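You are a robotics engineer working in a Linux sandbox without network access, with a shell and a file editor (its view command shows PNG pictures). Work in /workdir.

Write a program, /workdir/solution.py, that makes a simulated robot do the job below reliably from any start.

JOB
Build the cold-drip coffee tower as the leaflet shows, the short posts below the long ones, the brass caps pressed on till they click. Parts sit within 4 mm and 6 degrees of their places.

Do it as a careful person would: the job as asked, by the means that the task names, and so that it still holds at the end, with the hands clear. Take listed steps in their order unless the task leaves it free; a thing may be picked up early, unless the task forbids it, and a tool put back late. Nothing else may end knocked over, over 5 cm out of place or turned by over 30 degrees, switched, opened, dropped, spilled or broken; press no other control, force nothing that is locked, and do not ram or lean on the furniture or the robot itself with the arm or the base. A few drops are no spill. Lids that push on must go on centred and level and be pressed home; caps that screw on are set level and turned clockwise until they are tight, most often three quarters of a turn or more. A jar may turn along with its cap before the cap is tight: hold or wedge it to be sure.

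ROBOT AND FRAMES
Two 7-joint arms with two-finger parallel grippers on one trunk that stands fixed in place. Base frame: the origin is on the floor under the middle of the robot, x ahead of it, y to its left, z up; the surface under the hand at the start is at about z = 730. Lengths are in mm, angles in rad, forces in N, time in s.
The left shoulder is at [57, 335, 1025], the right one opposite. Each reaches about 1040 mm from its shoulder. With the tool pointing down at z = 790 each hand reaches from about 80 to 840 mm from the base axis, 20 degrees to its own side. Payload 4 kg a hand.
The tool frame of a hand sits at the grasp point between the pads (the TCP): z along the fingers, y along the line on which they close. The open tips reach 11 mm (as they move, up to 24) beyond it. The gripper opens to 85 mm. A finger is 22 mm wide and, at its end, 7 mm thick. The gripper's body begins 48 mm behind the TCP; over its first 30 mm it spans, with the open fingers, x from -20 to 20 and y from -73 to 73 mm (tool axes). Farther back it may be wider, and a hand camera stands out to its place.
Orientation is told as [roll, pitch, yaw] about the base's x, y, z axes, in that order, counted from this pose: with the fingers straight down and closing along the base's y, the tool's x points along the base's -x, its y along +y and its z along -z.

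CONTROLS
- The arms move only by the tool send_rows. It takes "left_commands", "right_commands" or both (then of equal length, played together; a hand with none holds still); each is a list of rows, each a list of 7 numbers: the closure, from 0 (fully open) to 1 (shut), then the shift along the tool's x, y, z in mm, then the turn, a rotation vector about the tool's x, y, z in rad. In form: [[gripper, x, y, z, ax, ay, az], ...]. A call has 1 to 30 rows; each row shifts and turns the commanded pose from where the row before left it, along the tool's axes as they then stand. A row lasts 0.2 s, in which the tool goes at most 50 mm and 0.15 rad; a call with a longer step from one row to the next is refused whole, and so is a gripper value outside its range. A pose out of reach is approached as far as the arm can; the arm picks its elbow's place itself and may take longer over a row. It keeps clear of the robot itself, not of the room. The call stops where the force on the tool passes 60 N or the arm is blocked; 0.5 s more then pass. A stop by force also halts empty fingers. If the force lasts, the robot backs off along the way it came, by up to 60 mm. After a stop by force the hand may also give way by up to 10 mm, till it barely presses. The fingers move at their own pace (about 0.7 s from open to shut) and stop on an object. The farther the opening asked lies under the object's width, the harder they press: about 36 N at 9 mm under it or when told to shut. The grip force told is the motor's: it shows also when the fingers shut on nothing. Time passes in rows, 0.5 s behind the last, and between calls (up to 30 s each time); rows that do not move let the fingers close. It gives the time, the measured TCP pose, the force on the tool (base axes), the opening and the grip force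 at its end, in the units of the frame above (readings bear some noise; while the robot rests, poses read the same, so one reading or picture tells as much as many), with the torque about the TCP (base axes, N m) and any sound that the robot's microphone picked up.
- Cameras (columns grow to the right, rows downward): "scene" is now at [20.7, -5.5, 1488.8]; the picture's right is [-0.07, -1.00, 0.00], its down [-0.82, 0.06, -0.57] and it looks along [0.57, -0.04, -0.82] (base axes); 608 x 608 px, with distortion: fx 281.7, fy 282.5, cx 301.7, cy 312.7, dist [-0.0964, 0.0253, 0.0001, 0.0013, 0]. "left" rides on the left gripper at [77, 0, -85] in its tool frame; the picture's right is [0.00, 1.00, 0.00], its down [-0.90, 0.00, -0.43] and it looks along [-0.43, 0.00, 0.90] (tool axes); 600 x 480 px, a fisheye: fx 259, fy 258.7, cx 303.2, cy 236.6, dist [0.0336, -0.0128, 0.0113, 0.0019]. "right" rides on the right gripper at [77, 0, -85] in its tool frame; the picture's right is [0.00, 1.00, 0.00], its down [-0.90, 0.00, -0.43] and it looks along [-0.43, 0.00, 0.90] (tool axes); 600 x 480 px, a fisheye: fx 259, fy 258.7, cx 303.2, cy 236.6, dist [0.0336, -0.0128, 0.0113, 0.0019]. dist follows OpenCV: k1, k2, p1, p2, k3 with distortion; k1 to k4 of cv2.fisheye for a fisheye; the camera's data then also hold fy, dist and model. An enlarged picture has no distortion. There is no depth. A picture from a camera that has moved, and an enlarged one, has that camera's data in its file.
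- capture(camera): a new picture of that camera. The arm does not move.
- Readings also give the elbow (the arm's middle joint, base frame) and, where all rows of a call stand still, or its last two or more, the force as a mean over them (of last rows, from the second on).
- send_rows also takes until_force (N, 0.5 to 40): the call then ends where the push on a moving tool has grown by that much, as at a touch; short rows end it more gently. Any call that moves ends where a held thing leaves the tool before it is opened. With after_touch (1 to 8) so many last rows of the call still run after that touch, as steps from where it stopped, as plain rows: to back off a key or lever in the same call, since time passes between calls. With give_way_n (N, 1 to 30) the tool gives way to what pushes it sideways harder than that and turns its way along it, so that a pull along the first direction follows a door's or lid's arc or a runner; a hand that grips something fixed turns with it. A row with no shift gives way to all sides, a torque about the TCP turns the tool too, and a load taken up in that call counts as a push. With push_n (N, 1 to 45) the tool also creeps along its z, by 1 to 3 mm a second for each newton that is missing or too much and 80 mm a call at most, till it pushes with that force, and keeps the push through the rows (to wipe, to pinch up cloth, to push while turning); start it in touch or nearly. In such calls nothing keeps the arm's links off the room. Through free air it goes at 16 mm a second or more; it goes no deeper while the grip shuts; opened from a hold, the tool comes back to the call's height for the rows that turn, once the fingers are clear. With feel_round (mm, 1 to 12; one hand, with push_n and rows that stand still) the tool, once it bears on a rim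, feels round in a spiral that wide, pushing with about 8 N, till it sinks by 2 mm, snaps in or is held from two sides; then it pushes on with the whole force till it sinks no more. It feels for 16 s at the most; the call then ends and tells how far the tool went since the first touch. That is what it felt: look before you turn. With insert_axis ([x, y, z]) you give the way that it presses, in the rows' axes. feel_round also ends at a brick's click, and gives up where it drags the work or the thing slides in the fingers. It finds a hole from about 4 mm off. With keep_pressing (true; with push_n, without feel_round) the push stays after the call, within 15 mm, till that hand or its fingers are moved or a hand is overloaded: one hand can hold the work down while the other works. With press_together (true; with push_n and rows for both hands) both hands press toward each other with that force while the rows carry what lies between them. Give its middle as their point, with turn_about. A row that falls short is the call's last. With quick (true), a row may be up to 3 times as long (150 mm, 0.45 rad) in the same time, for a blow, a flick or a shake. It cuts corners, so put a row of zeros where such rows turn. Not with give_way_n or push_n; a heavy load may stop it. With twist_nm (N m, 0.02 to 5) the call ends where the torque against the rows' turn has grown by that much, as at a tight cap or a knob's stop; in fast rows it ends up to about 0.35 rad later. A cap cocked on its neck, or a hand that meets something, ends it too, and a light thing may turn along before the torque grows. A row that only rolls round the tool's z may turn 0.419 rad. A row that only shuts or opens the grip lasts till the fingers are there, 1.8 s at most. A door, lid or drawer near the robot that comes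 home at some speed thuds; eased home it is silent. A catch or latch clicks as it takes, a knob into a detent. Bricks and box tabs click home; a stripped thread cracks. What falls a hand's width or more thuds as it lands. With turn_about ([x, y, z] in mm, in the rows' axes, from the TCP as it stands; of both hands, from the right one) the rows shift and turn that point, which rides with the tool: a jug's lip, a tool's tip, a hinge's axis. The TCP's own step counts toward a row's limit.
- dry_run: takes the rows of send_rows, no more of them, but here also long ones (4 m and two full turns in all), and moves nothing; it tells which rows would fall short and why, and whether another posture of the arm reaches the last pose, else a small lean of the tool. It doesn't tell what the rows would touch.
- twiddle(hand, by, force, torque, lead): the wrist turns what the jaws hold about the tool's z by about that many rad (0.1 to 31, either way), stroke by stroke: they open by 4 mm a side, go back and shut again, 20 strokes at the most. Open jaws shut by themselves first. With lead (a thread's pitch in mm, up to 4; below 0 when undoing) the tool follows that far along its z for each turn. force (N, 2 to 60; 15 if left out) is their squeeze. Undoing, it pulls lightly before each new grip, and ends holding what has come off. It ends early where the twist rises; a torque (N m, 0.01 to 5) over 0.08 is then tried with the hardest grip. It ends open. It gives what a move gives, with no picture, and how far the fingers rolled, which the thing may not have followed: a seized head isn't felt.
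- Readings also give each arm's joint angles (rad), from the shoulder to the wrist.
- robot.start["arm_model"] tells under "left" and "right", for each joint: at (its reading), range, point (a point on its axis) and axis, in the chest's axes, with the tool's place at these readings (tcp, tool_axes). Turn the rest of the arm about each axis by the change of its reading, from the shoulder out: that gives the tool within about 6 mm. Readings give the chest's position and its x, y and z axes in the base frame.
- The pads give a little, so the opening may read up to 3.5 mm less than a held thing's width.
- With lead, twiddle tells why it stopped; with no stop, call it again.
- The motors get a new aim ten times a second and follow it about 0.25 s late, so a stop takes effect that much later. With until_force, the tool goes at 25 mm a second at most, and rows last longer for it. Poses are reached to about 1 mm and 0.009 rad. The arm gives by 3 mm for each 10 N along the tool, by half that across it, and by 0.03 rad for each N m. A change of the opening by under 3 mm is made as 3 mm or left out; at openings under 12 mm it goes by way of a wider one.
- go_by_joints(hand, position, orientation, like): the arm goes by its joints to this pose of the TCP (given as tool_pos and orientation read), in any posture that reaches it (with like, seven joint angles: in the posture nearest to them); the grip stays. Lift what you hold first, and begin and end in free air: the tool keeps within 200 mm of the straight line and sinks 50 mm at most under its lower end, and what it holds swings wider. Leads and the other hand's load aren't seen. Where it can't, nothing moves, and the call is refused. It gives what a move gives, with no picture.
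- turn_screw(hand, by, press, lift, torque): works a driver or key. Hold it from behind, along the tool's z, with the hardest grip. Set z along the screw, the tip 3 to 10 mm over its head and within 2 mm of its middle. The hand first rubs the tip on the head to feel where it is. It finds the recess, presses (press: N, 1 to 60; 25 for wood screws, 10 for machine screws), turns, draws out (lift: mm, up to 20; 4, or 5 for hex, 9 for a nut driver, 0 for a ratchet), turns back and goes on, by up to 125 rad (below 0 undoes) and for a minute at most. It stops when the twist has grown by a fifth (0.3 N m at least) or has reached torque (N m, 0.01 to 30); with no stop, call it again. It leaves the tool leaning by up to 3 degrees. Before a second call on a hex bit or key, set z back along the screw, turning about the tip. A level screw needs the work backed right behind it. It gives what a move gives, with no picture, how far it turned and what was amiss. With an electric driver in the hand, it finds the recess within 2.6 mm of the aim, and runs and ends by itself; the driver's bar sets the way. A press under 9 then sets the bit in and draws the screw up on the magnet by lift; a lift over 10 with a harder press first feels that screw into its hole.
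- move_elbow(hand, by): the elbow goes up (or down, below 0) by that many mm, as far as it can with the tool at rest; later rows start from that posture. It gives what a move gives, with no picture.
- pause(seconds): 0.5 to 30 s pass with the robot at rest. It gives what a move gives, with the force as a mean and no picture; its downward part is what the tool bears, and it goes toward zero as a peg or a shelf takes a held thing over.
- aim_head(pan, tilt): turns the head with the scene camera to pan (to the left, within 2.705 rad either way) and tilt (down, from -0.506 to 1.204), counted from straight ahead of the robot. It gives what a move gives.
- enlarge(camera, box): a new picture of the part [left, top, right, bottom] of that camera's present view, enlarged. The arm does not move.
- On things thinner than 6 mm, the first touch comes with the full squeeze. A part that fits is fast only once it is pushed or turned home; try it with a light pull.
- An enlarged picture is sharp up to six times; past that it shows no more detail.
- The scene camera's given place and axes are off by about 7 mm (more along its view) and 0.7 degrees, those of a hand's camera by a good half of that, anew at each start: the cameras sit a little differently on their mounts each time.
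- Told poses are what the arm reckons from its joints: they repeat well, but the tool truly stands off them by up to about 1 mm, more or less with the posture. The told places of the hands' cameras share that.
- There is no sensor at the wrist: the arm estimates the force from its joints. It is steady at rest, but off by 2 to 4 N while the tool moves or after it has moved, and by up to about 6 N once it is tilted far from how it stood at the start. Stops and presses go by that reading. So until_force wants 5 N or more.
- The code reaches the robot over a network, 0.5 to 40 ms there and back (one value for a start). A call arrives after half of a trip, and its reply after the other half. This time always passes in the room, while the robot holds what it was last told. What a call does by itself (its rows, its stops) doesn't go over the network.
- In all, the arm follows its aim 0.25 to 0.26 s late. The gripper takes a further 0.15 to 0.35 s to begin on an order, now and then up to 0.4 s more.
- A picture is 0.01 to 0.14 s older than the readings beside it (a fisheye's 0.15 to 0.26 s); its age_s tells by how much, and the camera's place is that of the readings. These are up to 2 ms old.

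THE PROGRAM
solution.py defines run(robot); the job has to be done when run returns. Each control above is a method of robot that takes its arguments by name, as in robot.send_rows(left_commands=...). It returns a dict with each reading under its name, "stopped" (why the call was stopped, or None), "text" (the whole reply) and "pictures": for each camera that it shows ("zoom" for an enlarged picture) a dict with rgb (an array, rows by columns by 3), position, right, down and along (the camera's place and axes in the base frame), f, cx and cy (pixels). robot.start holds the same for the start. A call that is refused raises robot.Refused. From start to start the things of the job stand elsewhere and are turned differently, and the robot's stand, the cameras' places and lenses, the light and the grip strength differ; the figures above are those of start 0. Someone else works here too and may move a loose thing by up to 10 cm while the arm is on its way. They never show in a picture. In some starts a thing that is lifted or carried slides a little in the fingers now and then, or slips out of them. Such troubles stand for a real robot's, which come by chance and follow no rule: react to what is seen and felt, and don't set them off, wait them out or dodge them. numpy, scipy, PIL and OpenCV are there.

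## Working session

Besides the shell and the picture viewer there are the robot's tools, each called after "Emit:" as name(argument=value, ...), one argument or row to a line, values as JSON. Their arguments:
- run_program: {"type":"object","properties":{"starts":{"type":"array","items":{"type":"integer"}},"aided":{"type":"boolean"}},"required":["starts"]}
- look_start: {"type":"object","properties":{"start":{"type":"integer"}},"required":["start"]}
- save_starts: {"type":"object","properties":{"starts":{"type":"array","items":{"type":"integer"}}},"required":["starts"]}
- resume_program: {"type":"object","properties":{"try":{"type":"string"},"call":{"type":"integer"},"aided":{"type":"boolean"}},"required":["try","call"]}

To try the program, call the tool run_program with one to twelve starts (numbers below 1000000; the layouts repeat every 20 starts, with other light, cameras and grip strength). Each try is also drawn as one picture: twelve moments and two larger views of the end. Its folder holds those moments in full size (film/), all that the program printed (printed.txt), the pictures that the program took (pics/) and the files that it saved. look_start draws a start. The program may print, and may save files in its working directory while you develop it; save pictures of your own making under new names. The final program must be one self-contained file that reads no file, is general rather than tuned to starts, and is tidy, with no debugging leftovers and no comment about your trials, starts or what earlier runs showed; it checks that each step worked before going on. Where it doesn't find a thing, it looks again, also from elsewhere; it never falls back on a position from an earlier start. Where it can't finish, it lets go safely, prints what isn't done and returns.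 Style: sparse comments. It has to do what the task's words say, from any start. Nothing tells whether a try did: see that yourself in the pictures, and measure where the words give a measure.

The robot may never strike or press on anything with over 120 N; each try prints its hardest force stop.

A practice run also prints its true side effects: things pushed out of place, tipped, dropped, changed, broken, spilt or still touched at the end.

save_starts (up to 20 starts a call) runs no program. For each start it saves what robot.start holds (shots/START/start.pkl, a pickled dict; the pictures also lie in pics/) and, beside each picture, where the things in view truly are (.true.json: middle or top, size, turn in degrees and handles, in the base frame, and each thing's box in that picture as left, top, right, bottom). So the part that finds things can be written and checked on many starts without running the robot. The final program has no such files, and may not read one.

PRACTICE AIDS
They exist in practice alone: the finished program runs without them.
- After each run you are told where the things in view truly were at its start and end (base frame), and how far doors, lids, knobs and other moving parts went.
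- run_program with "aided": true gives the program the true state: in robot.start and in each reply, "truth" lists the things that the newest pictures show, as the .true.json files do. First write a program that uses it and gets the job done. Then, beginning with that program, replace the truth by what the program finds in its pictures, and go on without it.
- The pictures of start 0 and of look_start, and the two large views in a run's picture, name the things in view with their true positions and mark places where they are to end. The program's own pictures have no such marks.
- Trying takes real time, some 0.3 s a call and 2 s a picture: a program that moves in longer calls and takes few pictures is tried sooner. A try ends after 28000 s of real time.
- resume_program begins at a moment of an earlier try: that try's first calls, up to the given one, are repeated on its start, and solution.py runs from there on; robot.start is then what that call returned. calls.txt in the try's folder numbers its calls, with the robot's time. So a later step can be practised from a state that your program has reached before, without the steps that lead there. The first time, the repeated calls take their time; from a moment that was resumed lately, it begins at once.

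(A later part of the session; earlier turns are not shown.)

View /workdir/my/a.png

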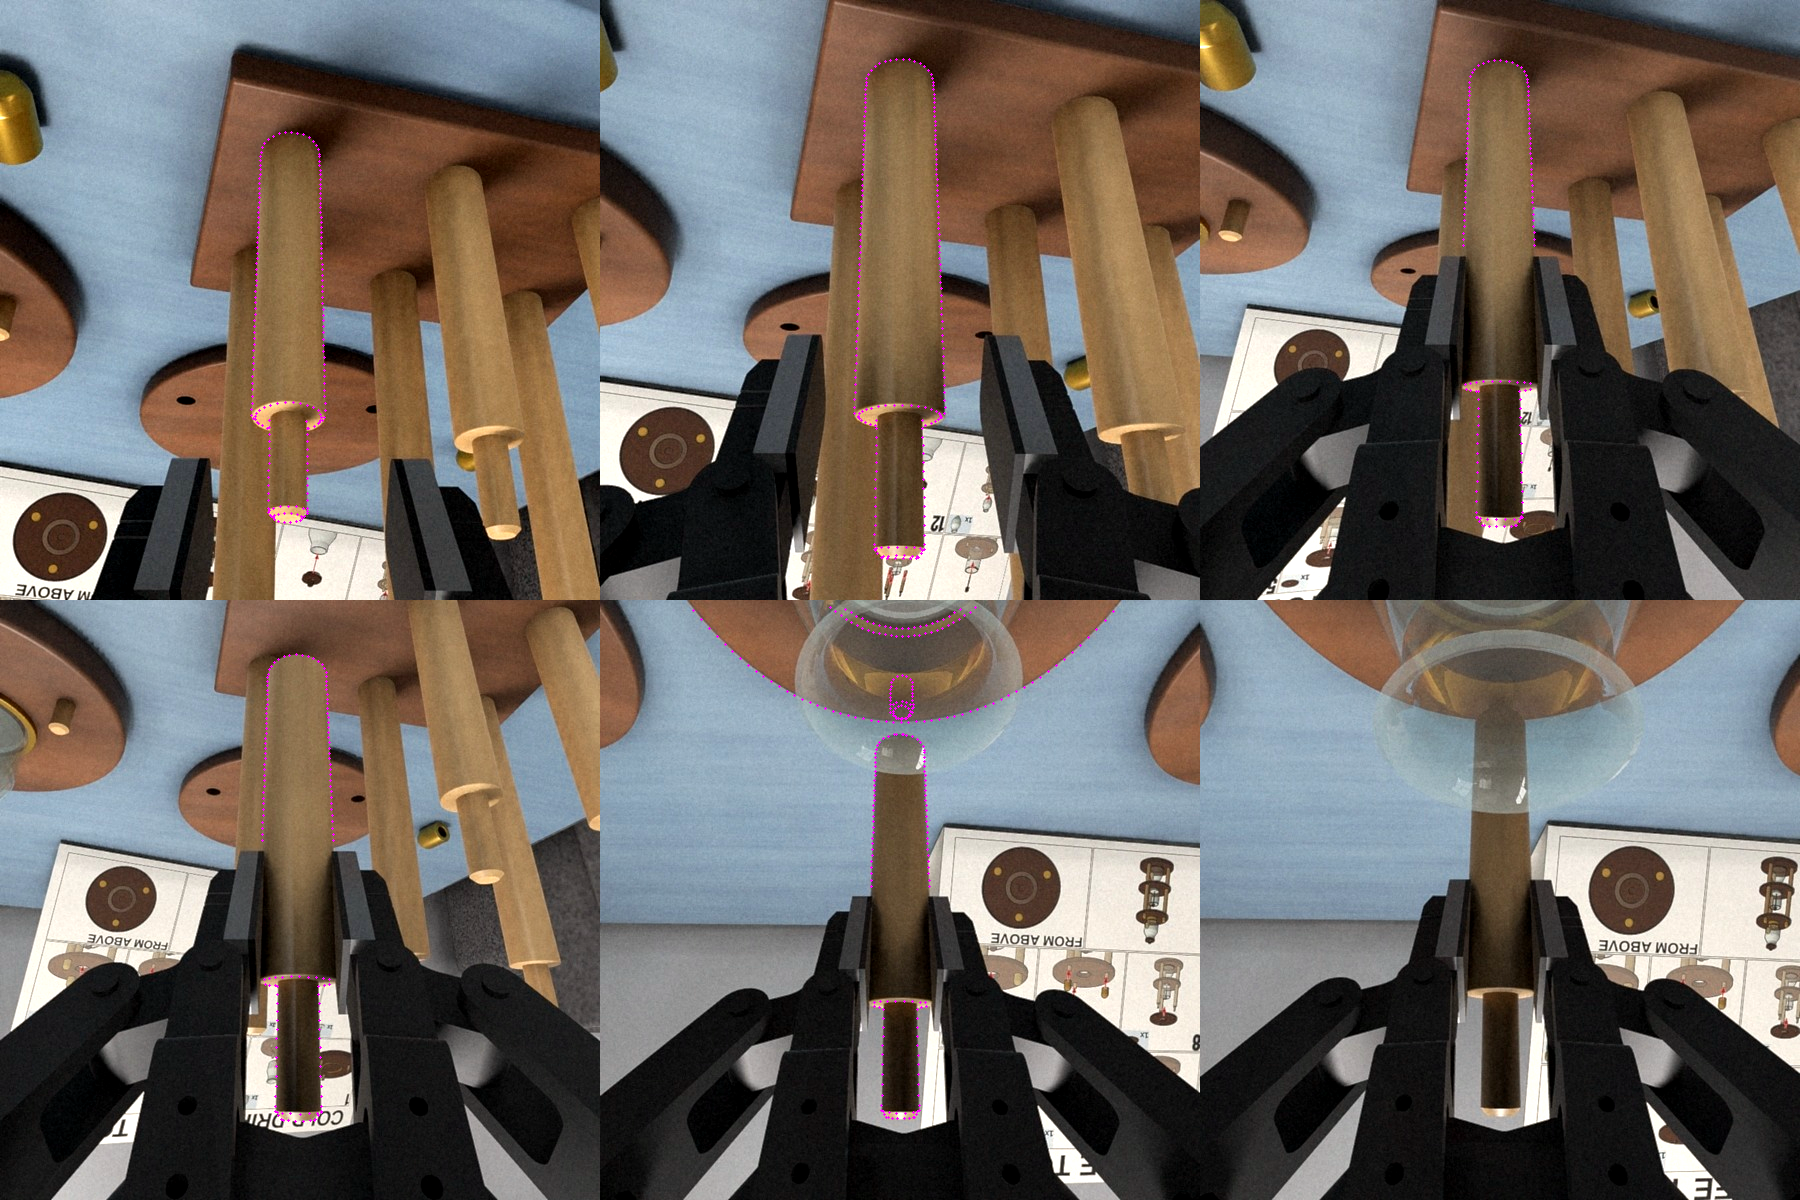

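```bash
cd /workdir && ls runs && wc -l src/* dev/*
```

```text
001_start0
003_start0
004_start0
005_start0
006_start0
007_start0
007_start1
007_start2
007_start3
007_start4
007_start5
007_start6
007_start7
007_start8
007_start9
008_start0
009_start0
010_start0
011_start0
012_start0
   90 src/1_geometry.py
  179 src/2_arm.py
   85 src/3_seeing.py
  273 src/4_shapes.py
  265 src/5_finding.py
  175 src/6_robot.py
  133 src/7_planning.py
  215 src/8_building.py
   30 dev/cal.py
   11 dev/steps.py
   16 dev/survey.py
   11 dev/top.py
   64 dev/trace.py
 1547 total
```

```bash
cd /workdir && cat src/8_building.py
```

```text
# ---------------------------------------------------------------- building

# The views of the base that calibrate a hand's camera: change of heading, lean, spin, distance.
CALIBRATION_VIEWS = [(0, 0.55, 1, 230), (0, 0.35, 1, 130), (0, 0.3, 0.5, 150), (0, 0.3, 1.5, 150), (-0.6, 0.65, 1, 150)]
HAND_CAMERA_SIGMAS, SCENE_CAMERA_SIGMAS = np.repeat([3.0, 0.006], 3), np.repeat([7.0, 0.012], 3)


def turned_about_middle(part, angles):
    middle = middle_of(part)
    return pose(middle) @ spun(angles) @ pose(-middle) @ part.frame


class Builder:
    def __init__(self, robot):
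        self.link, self.room = Link(robot), Room()
        self.arms = left, right = [Arm(self.link, name, self.room) for name in ('left', 'right')]
        left.other, right.other = right, left
        self.scene_fix = np.zeros(6)

    # ---- looking

    def scene_view(self):
        """The whole table, joined from enlargements by the head's camera."""
        self.link.call('aim_head', pan=0, tilt=0.92)
        self.link.call('pause', seconds=0.5)
        self.overview = whole = View(self.link.capture('scene'), self.scene_fix)
        if self.room.table is None:
            self.room.furnish(whole)
        frame, (deep, wide) = self.room.table
        corners = [(x, y, z) for x in (-deep, 0.7 * deep) for y in (-wide, wide) for z in (0, 60)]
        pixels = whole.project(carry(frame, np.array(corners)))
        size, low, high = 0.44 * whole.picture['f'], pixels.min(0) - 4, pixels.max(0) + 4
        u, v = (np.linspace(a + size / 2, b - size / 2, int((b - a) / (0.92 * size)) + 1) for a, b in zip(low, high))
        return View(stitch([self.link.enlarge('scene', np.array([a, b]), size) for a in u for b in v]), self.scene_fix)

    def locate(self, part, views, reach, sigmas=(2, 2, 0, 0, 0, 0.05), anew=True):
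        """A part's pose in close views, looked for within reach of where it is thought to be."""
        shape, others, lying = part.shape, self.room.standing(part), tilt_of(part.frame) > 0.3
        frames = turned_about_middle(part, np.array([0, 0.16, -0.16, 0.32, -0.32]) if lying and anew else np.zeros(1))
        if shape is CAP and lying and anew:
            frames = np.concatenate([frames, turned_about_middle(part, np.pi + np.array([0, 0.16, -0.16, 0.32, -0.32]))])
        frame = search(shape, frames, level_grid(reach, 1.5), views, 1.5, others)[1]
        if shape in (BASE, SHELF) and anew:
            frame = search(shape, frame @ spun(np.arange(-1.05, 1.05, 0.03)), level_grid(1.5, 1.5), views, 1.5, others)[1]
        sigmas = np.multiply(sigmas, [1, 1, 1, 1, 1, lying or shape in (BASE, SHELF)])
        return refine(shape, frame, views, sigmas, pose(middle_of(Part(shape, frame))), others)

    def calibrate_hand(self, arm):
        """Finds how the hand's camera sits, from views of the base and the shelves."""
        base = self.room.base
        targets, sightings = [p for p in self.room.standing() if p.shape in (BASE, SHELF)], []
        for swing, lean, spin, distance in CALIBRATION_VIEWS:
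            x, y = base.frame[:2, 3] - [59, arm.side * 335]
            axes = leaning(np.arctan2(y, x) + arm.side * swing, lean, spin * np.pi)
            tools = raised(backed(pose(base.frame[:3, 3] + 40 * UP, axes), distance), np.arange(0, 150, 15.0))
            obstacles = arm.obstacles()
            cost, q = arm.postures(tools[:, None], obstacles)
            fit = np.flatnonzero((cost < 12) & (obstacles.hand_clearance(tools, arm.balls()) > (45 if sightings else 75)))
            if not len(fit):
                continue
            arm.travel(q[fit[0], 0])
            for part in targets:
                if np.dot(unit(part.frame[:3, 3] - arm.tool[:3, 3]), (arm.tool @ arm.mount)[:3, 2]) > 0.55:
                    view = arm.look(surround(part, 15 if sightings else 35), settle=part is base)
                    known = any(part is s[1] for s in sightings)
                    frame, share = self.locate(part, [view], 12 if known else 40, (3, 3, 3, 0.01, 0.01, 0.05), not known)
                    if share > 0.4:
                        part.frame = part.frame if known else pose([*frame[:2, 3], TABLE_Z], turn(2, yaw_of(frame)))
                        sightings.append((view, part, frame))
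        if sum(part is base for _, part, _ in sightings) < 3:
            raise Trouble(f'the {arm.name} camera did not get enough views of the base')
        arm.fix, frames, error = calibrate(sightings, HAND_CAMERA_SIGMAS, 10)
        for part, frame in frames.items():
            part.frame = frame
        arm.calibrated = True
        return error

    def get_ready(self):
        for arm in self.arms:
            arm.jump(forward(arm.side, arm.rest)[0], arm.rest)
        view, room = self.scene_view(), self.room
        room.take_stock(view)
        if room.base.frame is None:
            raise Trouble('the base is not in sight')
        anchors = [p for p in room.standing() if p.shape in (BASE, SHELF)]
        sightings = [(view, p, self.locate(p, [view], 3, (3, 3, 0, 0, 0, 0.05), anew=False)[0]) for p in anchors]
        first = {p: p.frame for p in anchors}
        self.calibrate_hand(self.arms[0])
        sightings = [(v, p, seen @ spun(THIRD * np.round(yaw_of(inverse(seen) @ p.frame) / THIRD)))
                     for v, p, seen in sightings if p.frame is not first[p]]
        self.scene_fix = calibrate(sightings, SCENE_CAMERA_SIGMAS, 0.01)[0]
        for part in room.standing(*[s[1] for s in sightings]):
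            part.frame = None
        room.furnish(View(self.overview.picture, self.scene_fix))
        room.take_stock(View(view.picture, self.scene_fix))
        self.calibrate_hand(self.arms[1])

    # ---- handling

    def take(self, part, seat):
        for _ in range(3):
            plan, planned = plan_move(self.arms, part, seat), part.frame
            arm, grip = plan.arm, plan.grip
            arm.opening = grip.opening
            arm.travel(plan.posture)
            arm.open_to(grip.opening)
            views = [arm.look(surround(part, 25))]
            frame, share = self.locate(part, views, 15)
            if share < 0.25:
                raise Trouble(f'the {part.shape.name} is not where it was')
            part.frame = frame
            if np.linalg.norm(rotation_between(planned, frame)) < 0.25 \
                    and taking(arm, part, grip, plan.on_part[None])[0][0] < plan.taking_cost + 5:
                break
        arm.glide(backed(part.frame @ plan.on_part, 25))
        views.append(arm.look(surround(part, 8)))
        part.frame, share = self.locate(part, views[1:], 3, anew=False)
        if not arm.glide(part.frame @ plan.on_part, 6, until_force=8):
            raise Trouble(f'the hand met something on its way to the {part.shape.name}')
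        arm.open_to(grip.width - 12)
        view = arm.look(surround(part, 8))
        if abs(arm.gap - grip.width) > 6:
            raise Trouble(f'the fingers did not close on the {part.shape.name}')
        arm.load, arm.hold, part.held, part.taken = part, inverse(view.tool) @ part.frame, True, True
        self.check_hold(arm, view)
        arm.glide(raised(arm.aim, LIFT), 8)
        self.check_hold(arm, arm.look(surround(part, 8, arm.tool @ arm.hold)))
        return plan

    def check_hold(self, arm, view):
        """Measures how the part sits in the fingers."""
        closing = view.tool[:3, 1]
        pivot = pose(view.tool[:3, 3], turn(2, np.arctan2(-closing[0], closing[1])))
        frame, share = refine(arm.load.shape, view.tool @ arm.hold, [view], (1.5, 1, 0, 0.005, 0.01, 0.02 * (arm.load.shape is SHELF)), pivot)
        arm.hold = inverse(view.tool) @ frame
        return share

    def aim_at(self, arm, view, goal, seat):
        """The goal, moved by as much as the view shows the takers to stand off their places."""
        held, offsets = Part(arm.load.shape, view.tool @ arm.hold), []
        for taker, nominal in seat.takers:
            others = [*self.room.standing(taker), held]
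            if len(outline(taker.shape, taker.frame, view, others)[0]) >= 30:
                frame = search(taker.shape, [taker.frame], level_grid(4, 1), [view], 1, others)[1]
                frame, share = refine(taker.shape, frame, [view], (1, 1, 0, 0, 0, 0.01 * (taker.shape is BASE)), others=others)
                if share > 0.35:
                    taker.frame = frame
                    offsets.append(frame[:3, 3] - nominal[:3, 3] if len(seat.takers) > 1
                                   else (frame @ inverse(nominal) @ goal - goal)[:3, 3])
        return shifted(goal, np.mean(offsets, 0) * [1, 1, 0]) if offsets else goal

    def set_down(self, plan, seat):
        arm, part = plan.arm, plan.arm.load
        cost, q, spins = placing(arm, part, plan.grip, arm.hold, seat)
        k = (cost + 0.5 * np.abs(q - arm.q).max(1)).argsort()[0]
        goal = seat.frame @ spun(spins[k])
        tool, posture = peeking(arm, goal, seat, q[k])
        arm.travel(posture, tool)
        view = arm.look(np.vstack([surround(part, 6, arm.tool @ arm.hold), *[seat.mouth + d for d in level_grid(20, 20)]]))
        self.check_hold(arm, view)
        goal = self.aim_at(arm, view, goal, seat)
        arm.glide(raised(goal, seat.depth + HOVER) @ inverse(arm.hold))
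        arm.jump(raised(goal, seat.depth + 4) @ inverse(arm.hold), arm.q)
        view = arm.look(surround(part, 10, arm.tool @ arm.hold))
        print_error(view.tool @ arm.hold, raised(goal, seat.depth + 4))

        def left():
            return (arm.tool @ arm.hold)[2, 3] - goal[2, 3]

        arm.glide(raised(goal, -6) @ inverse(arm.hold), 4, until_force=12)
        if part.shape is CAP:
            for force in (20, 30, 40):
                say('CAP left', left(), self.link.now['text'][:700], [k for k in self.link.now])
                if 'click' in self.link.now['text']:
                    break
                arm.glide(raised(arm.aim, -left() - 14), 2, until_force=force)
            say('CAP left', left(), self.link.now['text'][:200])
            self.check_hold(arm, arm.look(surround(part, 10, arm.tool @ arm.hold)))
        elif left() > 2.5:
            arm.rows(np.zeros((2, 6)), push_n=10, feel_round=4, insert_axis=(-arm.tool[2, :3]).tolist())
            arm.aim = arm.tool
        if left() > 6:
            raise Trouble(f'the {part.shape.name} stuck {left():.1f} mm above its seat')
        say('LEFT', left())
        arm.open_to(plan.grip.opening)
        part.frame, part.held, part.built, arm.load = goal, False, True, None
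        arm.glide(backed(arm.aim, LEAVE_BACK), 10)
        part.frame, share = refine(part.shape, goal, [arm.look(surround(part, 10))], (1, 1, 0, 0, 0, 0.01 * (part.shape is SHELF)), others=self.room.standing(part))

    def nominal(self, step):
        """Where a step's part belongs, given the base as it now stands."""
        if step < 0:
            return self.room.base.frame
        _, height, _, place, _ = STEPS[step]
        return self.room.base.frame @ pose(UP * height + (0 if place is None else self.post_places[place]))

    def seat_for(self, step):
        shape, _, depth, _, takers = STEPS[step]
        frame = self.nominal(step)
        rim = circle(shape.hull[0][0] if shape not in (SHELF, SHORT_POST, LONG_POST, CAP) else 5, depth, 8)[0]
        mouth = np.vstack([rim + place for place in POST_PLACES]) if shape is SHELF else rim
        return Seat(frame, depth, [(self.built[k] if k >= 0 else self.room.base, self.nominal(k)) for k in takers], carry(frame, mouth))

    def do_step(self, step):
        seat = self.seat_for(step)
        part = next(p for p in self.room.standing() if p.shape is STEPS[step][0] and not p.built)
        self.set_down(self.take(part, seat), seat)
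        self.built[step] = part


# The leaflet's steps: part, height of its foot over the table, how deep it goes in, which post place, the steps that take it.
STEPS = [(CARAFE, 20, 4, None, [-1]), *[(SHORT_POST, 20, 18, k, [-1]) for k in range(3)], (SHELF, 120, 28, None, [1, 2, 3]),
         (CYLINDER, 120, 12, None, [4]), (FILTER, 137, 73, None, [5]), *[(LONG_POST, 132, 16, k, [1 + k]) for k in range(3)],
         (SHELF, 272, 28, None, [7, 8, 9]), *[(CAP, 284, 16, k, [7 + k]) for k in range(3)],
         (VALVE, 252, 32, None, [10]), (FLASK, 288, 12, None, [14]), (STOPPER, 391, 7, None, [15])]
```

```bash
cd /workdir && python3 show.py 012 369 372 376 383 387+ 393; cat show.py
```

```text
"""show.py RUN n n n ... : draws the fits on those views (n+ = no overlay)"""
from viz import *
import sys,glob
def items(f):
    with open(f,'rb') as g:
        while True:
            try: yield pickle.load(g)
            except EOFError: return
def rundir(r): return sorted(glob.glob('/workdir/runs/%s*'%r))[-1]
def views(r):
    out={}
    for d in items(rundir(r)+'/views.pkl'): out[d['n']]=d
    return out
def view(d):
    p=dict(d['pic']);p['rgb']=cv2.imdecode(p['rgb'],1);v=View(p,d['fix'],d['balls'].astype(float));v.tool=d['tool'];v.parts=[Part(SH[n],f) for n,f in d['parts']];return v
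if __name__=='__main__':
    V=views(sys.argv[1]);F=list(items(rundir(sys.argv[1])+'/fits.pkl'));ims=[]
    for a in sys.argv[2:]:
        n=int(a.strip('+'));v=view(V[n]);ps=[Part(SH[f[1]],f[3]) for f in F if n in f[0]] if '+' not in a else []
        oth=[p for p in v.parts if not any(q.shape is p.shape and np.linalg.norm(q.frame[:3,3]-p.frame[:3,3])<30 for q in ps)]
        ims.append(draw(v,ps,oth+ps,stretch=True))
    mont('my/a.png',ims,min(3,len(ims)))
```

View /workdir/my/a.png

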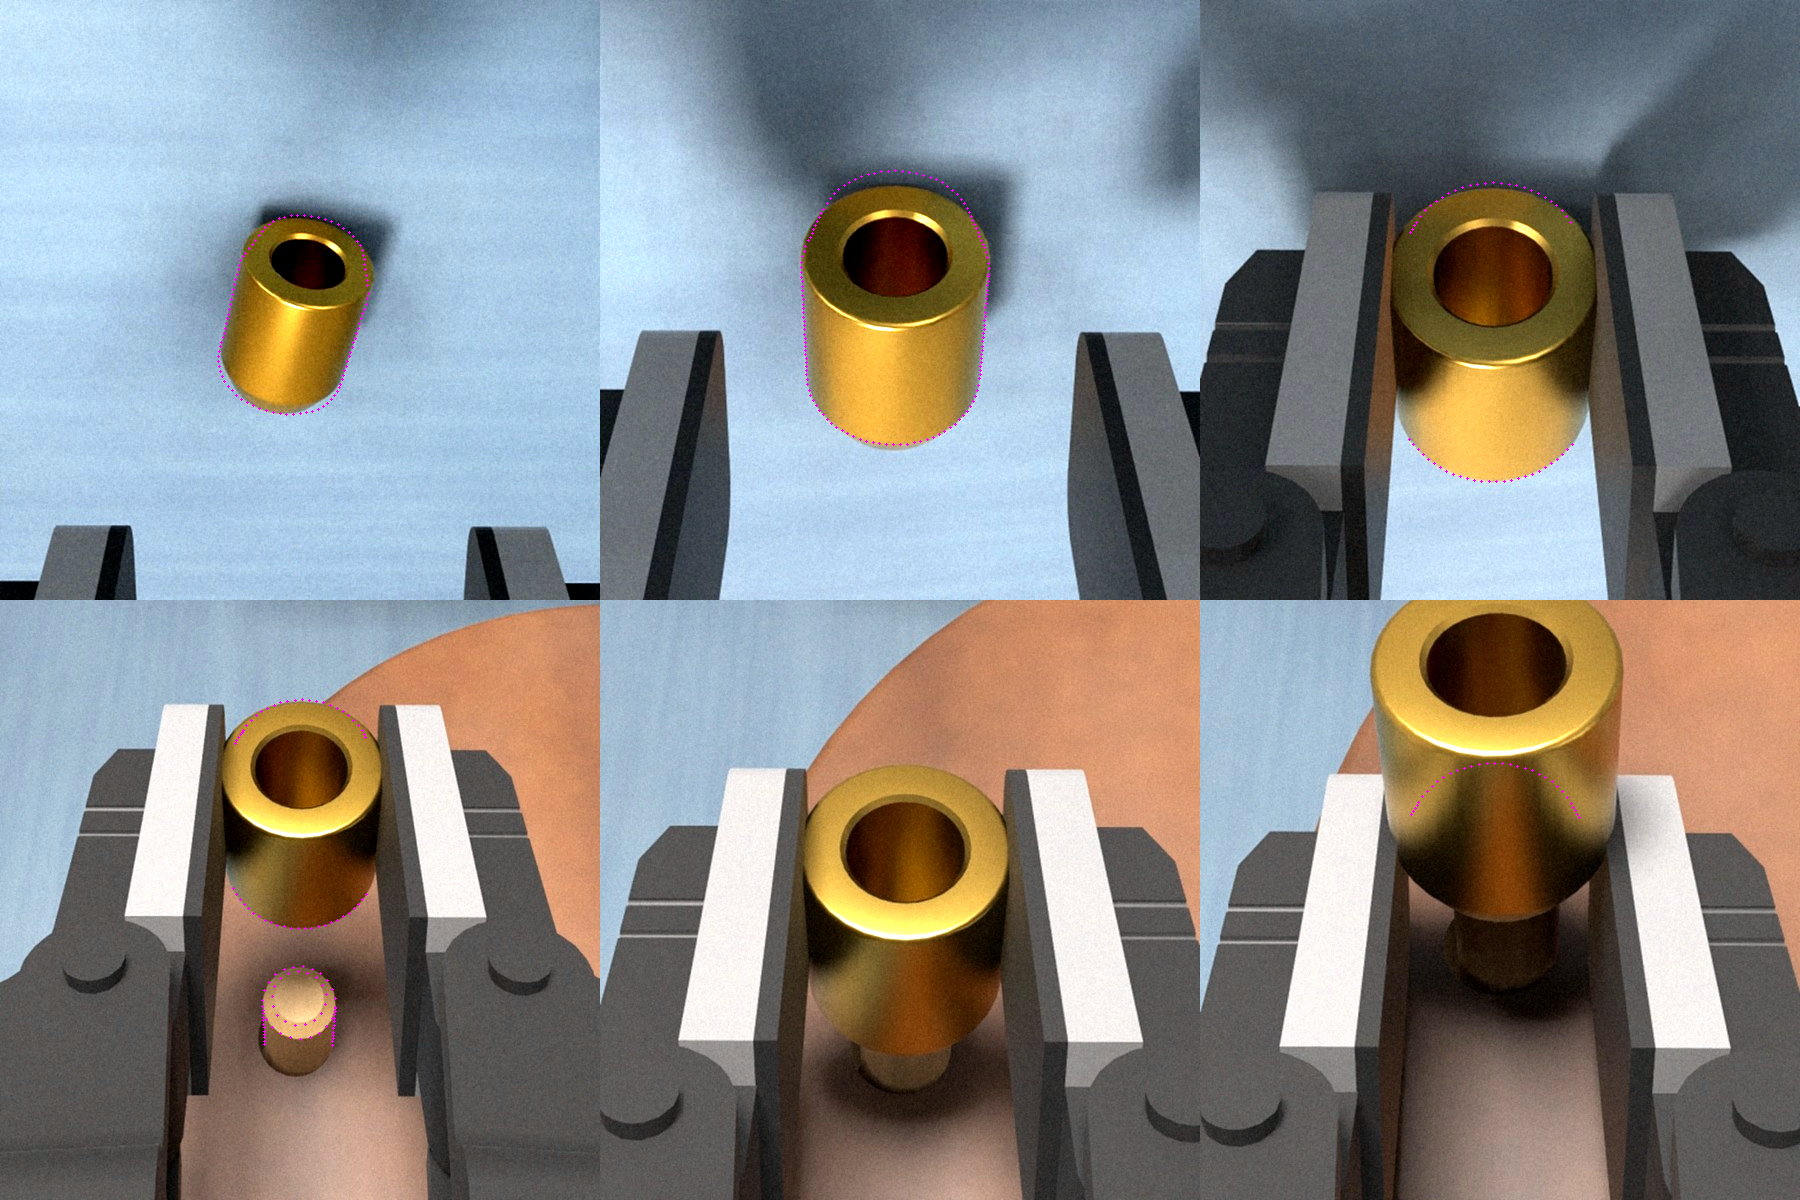

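```bash
cd /workdir && cat src/4_shapes.py
```

```text
# ---------------------------------------------------------------- the parts' shapes

class Body:
    """A turned solid. Its profile runs up the outside; a third number marks a visible crease."""
    GRAIN = 0.25

    def __init__(self, profile, centre=(0, 0)):
        self.corners = np.array([p[:2] for p in profile], float)
        self.creases = [len(p) > 2 for p in profile]
        self.centre = np.array([*centre, 0.0])
        self.low = self.corners[:, 1].min() - 1
        cells = np.round((self.corners - [0, self.low]) / self.GRAIN).astype(np.int32)
        filled = cv2.fillPoly(np.zeros(cells.max(0)[::-1] + 4, np.uint8), [cells], 1)
        self.filled = cv2.erode(filled, np.ones((3, 3), np.uint8)).astype(bool)

    def contains(self, points):
        p = points - self.centre
        rows, columns = self.filled.shape
        return self.filled[np.clip((p[..., 2] - self.low) / self.GRAIN + 0.5, 0, rows - 1).astype(int),
                           np.clip(np.hypot(p[..., 0], p[..., 1]) / self.GRAIN + 0.5, 0, columns - 1).astype(int)]

    def edges(self, eye, step):
        """Points and tangents of the silhouette and creases as seen from eye."""
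        eye = eye - self.centre
        reach, bearing = max(np.hypot(*eye[:2]), 1e-6), np.arctan2(eye[1], eye[0])
        normals = np.diff(self.corners, axis=0)[:, ::-1] * [1, -1]
        found = []
        for i in range(1, len(self.corners) - 1):
            r, z = self.corners[i]
            points, tangents, angles = circle(r, z, step)
            facing = np.outer(reach * np.cos(angles - bearing) - r, normals[i - 1:i + 1, 0]) \
                + (eye[2] - z) * normals[i - 1:i + 1, 1]
            convex = np.linalg.det(normals[i - 1:i + 1]) > 0
            keep = (convex & (facing.prod(1) < 0)) | self.creases[i]
            found.append((points[keep], tangents[keep]))
            (r1, z1), (out, up) = self.corners[i + 1], normals[i]
            if out > 0 and abs(r - up * (eye[2] - z) / out) < reach:
                half = np.arccos((r - up * (eye[2] - z) / out) / reach)
                count = round(np.hypot(r1 - r, z1 - z) / step)
                t = (np.arange(count)[:, None] + 0.5) / max(count, 1)
                for angle in (bearing - half, bearing + half):
                    a, b = (np.array([u * np.cos(angle), u * np.sin(angle), v]) for u, v in ((r, z), (r1, z1)))
                    found.append((a + t * (b - a), np.tile(unit(b - a), (count, 1))))
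        return np.vstack([f[0] for f in found]) + self.centre, np.vstack([f[1] for f in found])


def circle(radius, z, step):
    angles = np.linspace(0, 2 * np.pi, int(np.clip(2 * np.pi * radius / step, 14, 140)), endpoint=False)
    c, s = np.cos(angles), np.sin(angles)
    return np.c_[radius * c, radius * s, z + 0 * c], np.c_[-s, c, 0 * c], angles


@dataclass(eq=False)
class Shape:
    name: str
    material: str
    bodies: list
    hull: list                                      # cylinders (radius, low, high) that enclose it
    holes: list = field(default_factory=list)       # (place, radius) of further round edges

    @property
    def height(self):
        return self.hull[-1][2]

    @property
    def radius(self):
        return max(h[0] for h in self.hull)

    @property
    def telling(self):
        """The search score above which a find is believed."""
        return {'glass': 0.18, 'brass': 0.45, 'white': 0.37, 'pale': 0.35}.get(self.material, 0.28 + 0.14 * (self.radius < 50))

    def edges(self, eye, step):
        found = [body.edges(eye, step) for body in self.bodies]
        for place, radius in self.holes:
            points, tangents, _ = circle(radius, 0, step / 2)
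            found.append((points + place, tangents))
        return np.vstack([f[0] for f in found]), np.vstack([f[1] for f in found])

    def balls(self):
        """Balls that cover the part, for planning while it is held."""
        found = []
        for radius, low, high in self.hull:
            size = max(min(radius, (high - low) / 2, 14), 3)
            ring = circle(radius - size, 0, 1.3 * size)[0] if radius > size + 1 else np.zeros((1, 3))
            for z in np.linspace(low + size, high - size, int((high - low) / (1.5 * size)) + 1):
                found += [(x, y, z, size + 1) for x, y, _ in ring]
        return np.array(found)


BASE_TOP, PEG_LENGTH, PIN_LENGTH, SHELF_THICKNESS = 20.0, 18.0, 28.0, 12.0
POST_PLACES = 64 * turn(2, np.arange(3) * 2 * np.pi / 3)[:, :, 0]
THIRD = 2 * np.pi / 3


def pin_profile(low, top):
    return [(5, low), (5, top - 1.4, 1), (3.7, top, 1), (0, top)]


def post_shape(name, length):
    top = length + PIN_LENGTH
    profile = [(0, 0), (9, 0), (10, 1), (10, length - 1), (9, length, 1)] + pin_profile(length, top)
    return Shape(name, 'pale', [Body(profile)], [(10, 0, length), (5, length, top)])


BASE = Shape('tower base', 'dark', [
    Body([(0, 0), (86.5, 0), (88, 1.5), (88, 17.6), (87.3, 19.3), (85.6, 20), (0, 20)]),
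    Body([(34.7, 20), (38, 20), (38, 24, 1), (34.7, 24, 1), (34.7, 20)]),
    *[Body([(0, 20)] + pin_profile(20, 38), p[:2]) for p in POST_PLACES]], [(88, 0, 24)])
SHELF = Shape('round shelf', 'dark', [
    Body([(19.5, 6), (19.5, 0, 1), (83.5, 0), (85, 1.5), (85, 10), (84.4, 11.4), (83, 12), (19.5, 12, 1), (19.5, 6)])],
    [(85, 0, 12)], [(p + 12 * UP, 5.6) for p in POST_PLACES])
SHORT_POST, LONG_POST = post_shape('short post', 100), post_shape('long post', 140)
CARAFE = Shape('glass carafe', 'glass', [
    Body([(0, 0), (32.5, 0), (34, 1.5), (34, 33), (20.5, 66), (20.5, 78), (23.3, 86, 1), (20.8, 86, 1),
          (18, 78), (18, 66), (31.5, 33), (31.5, 3), (0, 3)])], [(34, 0, 46), (29, 46, 60), (23.5, 60, 86)])
CYLINDER = Shape('glass cylinder', 'glass', [
    Body([(0, 0), (18.7, 0), (18.7, 12), (27, 12), (27, 90, 1), (24.3, 90, 1), (24.3, 17, 1), (0, 17)])],
    [(19, 0, 12), (27, 12, 90)])
FLASK = Shape('water flask', 'glass', [
    Body([(0, 0), (15, 0), (15, 12), (23, 12), (36, 34), (36, 70), (21.5, 95), (21.5, 110, 1), (19, 110, 1),
          (19, 95), (33.5, 70), (33.5, 34), (21, 15), (0, 15)])],
    [(15, 0, 12), (30, 12, 24), (36, 24, 82), (29, 82, 95), (21.5, 95, 110)])
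FILTER = Shape('coffee filter', 'white', [
    Body([(0, 0), (23, 0), (23, 3.5), (22.5, 4), (2, 4), (2, 70), (7, 70), (7, 83.3), (5.3, 85), (0, 85)])],
    [(23, 0, 4), (2, 4, 70), (7, 70, 85)])
VALVE = Shape('drip valve', 'brass', [
    Body([(0, 0), (2, 0), (4.5, 8), (4.5, 20), (17.5, 20), (19, 21.5), (19, 32), (26, 32), (26, 46.8), (24.8, 48),
          (15.6, 48, 1), (15.6, 35), (0, 35)])], [(15, 0, 20), (19, 20, 32), (26, 32, 48)])
STOPPER = Shape('flask stopper', 'dark', [
    Body([(0, 0), (17.5, 0), (18.5, 1), (18.5, 7), (25, 7), (25, 13.8), (23.8, 15), (7, 15, 1), (7, 28), (5, 30),
          (0, 30)])], [(18.5, 0, 7), (25, 7, 15), (7, 15, 30)])
CAP = Shape('brass cap', 'brass', [
    Body([(0, 18), (5.5, 18), (5.5, 0, 1), (9.5, 0), (9.5, 18), (7.5, 24), (3.5, 26.6), (0, 27)])], [(9.5, 0, 27)])


@dataclass(eq=False)
class Part:
    shape: Shape
    frame: np.ndarray
    seen: bool = False      # found in the latest search
    taken: bool = False     # has been in a hand
    held: bool = False
    built: bool = False


# ---------------------------------------------------------------- fitting shapes to pictures

RAY_STEPS = np.r_[0.8, 1.5, 2.5, np.arange(4, 30, 2), np.arange(30, 200, 4)]


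def outline(shape, frame, view, others=(), spacing=7):
    """The visible edge points and tangents of a shape, in its own frame."""
    step = np.clip(spacing / view.scale(frame[:3, 3] + frame[:3, 2] * shape.height / 2), 0.7, 8)
    points, tangents = shape.edges(carry(inverse(frame), view.eye[None])[0], step)
    world = carry(frame, points)
    keep = view.shows(view.project(world), 6) & in_sight(view.eye, world, view.balls)
    points, tangents, world = points[keep], tangents[keep], world[keep]
    rays = unit(view.eye - world)
    hidden = np.zeros(len(points), bool)
    for part in [Part(shape, frame), *others]:
        if part.shape.material != 'glass':
            middle = part.frame[:3, 3] + part.frame[:3, 2] * part.shape.height / 2 - world
            size = np.hypot(part.shape.radius, part.shape.height / 2)
            near = np.linalg.norm(np.cross(middle, rays), axis=1) < size
            begin = np.maximum((middle * rays).sum(1) - size, 0)[near, None]
            along = np.minimum(begin + RAY_STEPS, np.linalg.norm(view.eye - world[near], axis=1)[:, None])
            local = carry(inverse(part.frame), world[near, None] + along[..., None] * rays[near, None])
            for body in part.shape.bodies:
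                hidden[near] |= body.contains(local).any(1)
    return points[~hidden], tangents[~hidden]


def in_picture(view, frame, points, tangents):
    """Pixel places and unit normals of edge points."""
    pixels = view.project(carry(frame, points))
    along = unit(view.project(carry(frame, points + 0.1 * tangents)) - pixels)
    return pixels, along[..., ::-1] * [1, -1]


def edge_field(view, sharp, spread):
    """Edge directions as doubled angles, weighted by how far they stand above the grain."""
    image = cv2.GaussianBlur(view.image, (0, 0), sharp)
    gx, gy = cv2.Sobel(image, cv2.CV_32F, 1, 0), cv2.Sobel(image, cv2.CV_32F, 0, 1)
    power = (gx * gx + gy * gy).sum(2)
    doubled = np.dstack([(gx * gx - gy * gy).sum(2), 2 * (gx * gy).sum(2)])
    doubled /= (power + 5 * np.median(power[view.picture['rgb'].max(2) > 45]) + 1e-3)[..., None]
    return cv2.GaussianBlur(doubled, (0, 0), spread)


def match(view, field_, frames, points, tangents):
    """How well the outline lies on the picture's edges, for each of many poses."""
    scores = []
    for some in np.array_split(frames, len(frames) // 2000 + 1):
        pixels, n = in_picture(view, some, points, tangents)
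        c, s = np.moveaxis(sample(field_, pixels), -1, 0)
        agree = c * (n[..., 0] ** 2 - n[..., 1] ** 2) + 2 * s * n[..., 0] * n[..., 1]
        scores.append((agree * view.shows(pixels)).mean(1))
    return np.concatenate(scores)


def nearest_edges(view, pixels, normals, reach):
    """For each point the offset along its normal of the likeliest edge, and how clear that is."""
    offsets = np.arange(-reach - 1.5, reach + 1.6, 0.5)
    line = pixels[:, None] + offsets[:, None] * normals[:, None]
    beside = normals[:, None, ::-1] * [1, -1]
    colours = sum(sample(view.image, line + k * beside) for k in (-3, -1.5, 0, 1.5, 3)) / 5
    slope = np.linalg.norm(colours[:, 4:] - colours[:, :-4], axis=2)
    offsets = offsets[2:-2]
    peak = (slope[:, 1:-1] >= slope[:, :-2]) & (slope[:, 1:-1] > slope[:, 2:])
    worth = peak * np.sqrt(slope[:, 1:-1]) * np.exp(-(offsets[1:-1] / reach) ** 2)
    k, rows = worth.argmax(1) + 1, np.arange(len(pixels))
    a, b, c = slope[rows, k - 1], slope[rows, k], slope[rows, k + 1]
    found = offsets[k] + 0.25 * np.clip((a - c) / np.minimum(a - 2 * b + c, -1e-6), -1, 1)
    return found, peak.any(1) * b ** 2 / (b ** 2 + (2.5 * view.grain) ** 2)


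def refine(shape, frame, views, sigmas, pivot=None, others=(), reaches=(2.5, 1.8, 1.2, 0.8, 0.6, 0.5)):
    """Moves a pose onto the pictures' edges, by shifts and turns of the given sizes in pivot's frame.

    Gives the pose and the share of the outline that lies on an edge."""
    pivot = frame if pivot is None else pivot
    local, sigmas = inverse(pivot) @ frame, np.asarray(sigmas, float)
    free, step, share = np.flatnonzero(sigmas), np.zeros(6), 0.0
    for reach in reaches:
        slopes, misses, weights, hits = [], [], [], []
        for view in views:
            points, tangents = outline(shape, frame, view, others)
            if len(points) < 8:
                continue
            pixels, normals = in_picture(view, frame, points, tangents)
            scale = view.scale(carry(frame, points).mean(0))
            miss, clear = nearest_edges(view, pixels, normals, max(reach * scale, 1.5))
            trials = np.array([pivot @ nudge(step + 0.01 * sigmas * np.eye(6)[k]) @ local for k in free])
            slopes.append(((view.project(carry(trials, points)) - pixels) * normals).sum(-1).T / 0.01)
            misses.append(miss)
            weights.append(np.c_[clear / (1 + 0.15 * scale) ** 2, 0 * clear + max(0.4 * reach * scale, 0.5)])
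            hits.append(clear * (np.abs(miss) < max(0.4 * scale, 1.0)))
        if not slopes:
            return frame, 0.0
        slopes, misses, (weights, slack) = np.vstack(slopes), np.concatenate(misses), np.vstack(weights).T
        change, share = np.zeros(len(free)), np.concatenate(hits).mean()
        for _ in range(6):
            w = weights / (1 + ((misses - slopes @ change) / slack) ** 2)
            change = np.linalg.solve(slopes.T * w @ slopes + np.eye(len(free)),
                                     slopes.T * w @ misses - step[free] / sigmas[free])
        step[free] += change * sigmas[free]
        frame = pivot @ nudge(step) @ local
    return frame, share


def search(shape, frames, shifts, views, step, others=()):
    """The score and pose of the outline that fits best, among all the frames moved by all the shifts."""
    fields, found = [], []
    for view in views:
        scale = view.scale(frames[0][:3, 3])
        fields.append(edge_field(view, np.clip(0.3 * scale, 0.7, 2), max(0.45 * step * scale, 0.5)))
    for frame in frames:
        trials, total, count = shifted(frame, shifts), np.zeros(len(shifts)), 8
        for view, edges in zip(views, fields):
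            points, tangents = outline(shape, frame, view, others, spacing=12)
            if len(points) >= 8:
                total, count = total + len(points) * match(view, edges, trials, points, tangents), count + len(points)
        found.append((total.max() / count, trials[total.argmax()]))
    return max(found, key=lambda f: f[0])


def level_grid(reach, step):
    x, y = np.meshgrid(*[np.arange(-reach, reach + 1e-6, step)] * 2)
    return np.stack([x, y, 0 * x], -1)[np.hypot(x, y) <= reach + 1e-6]
```

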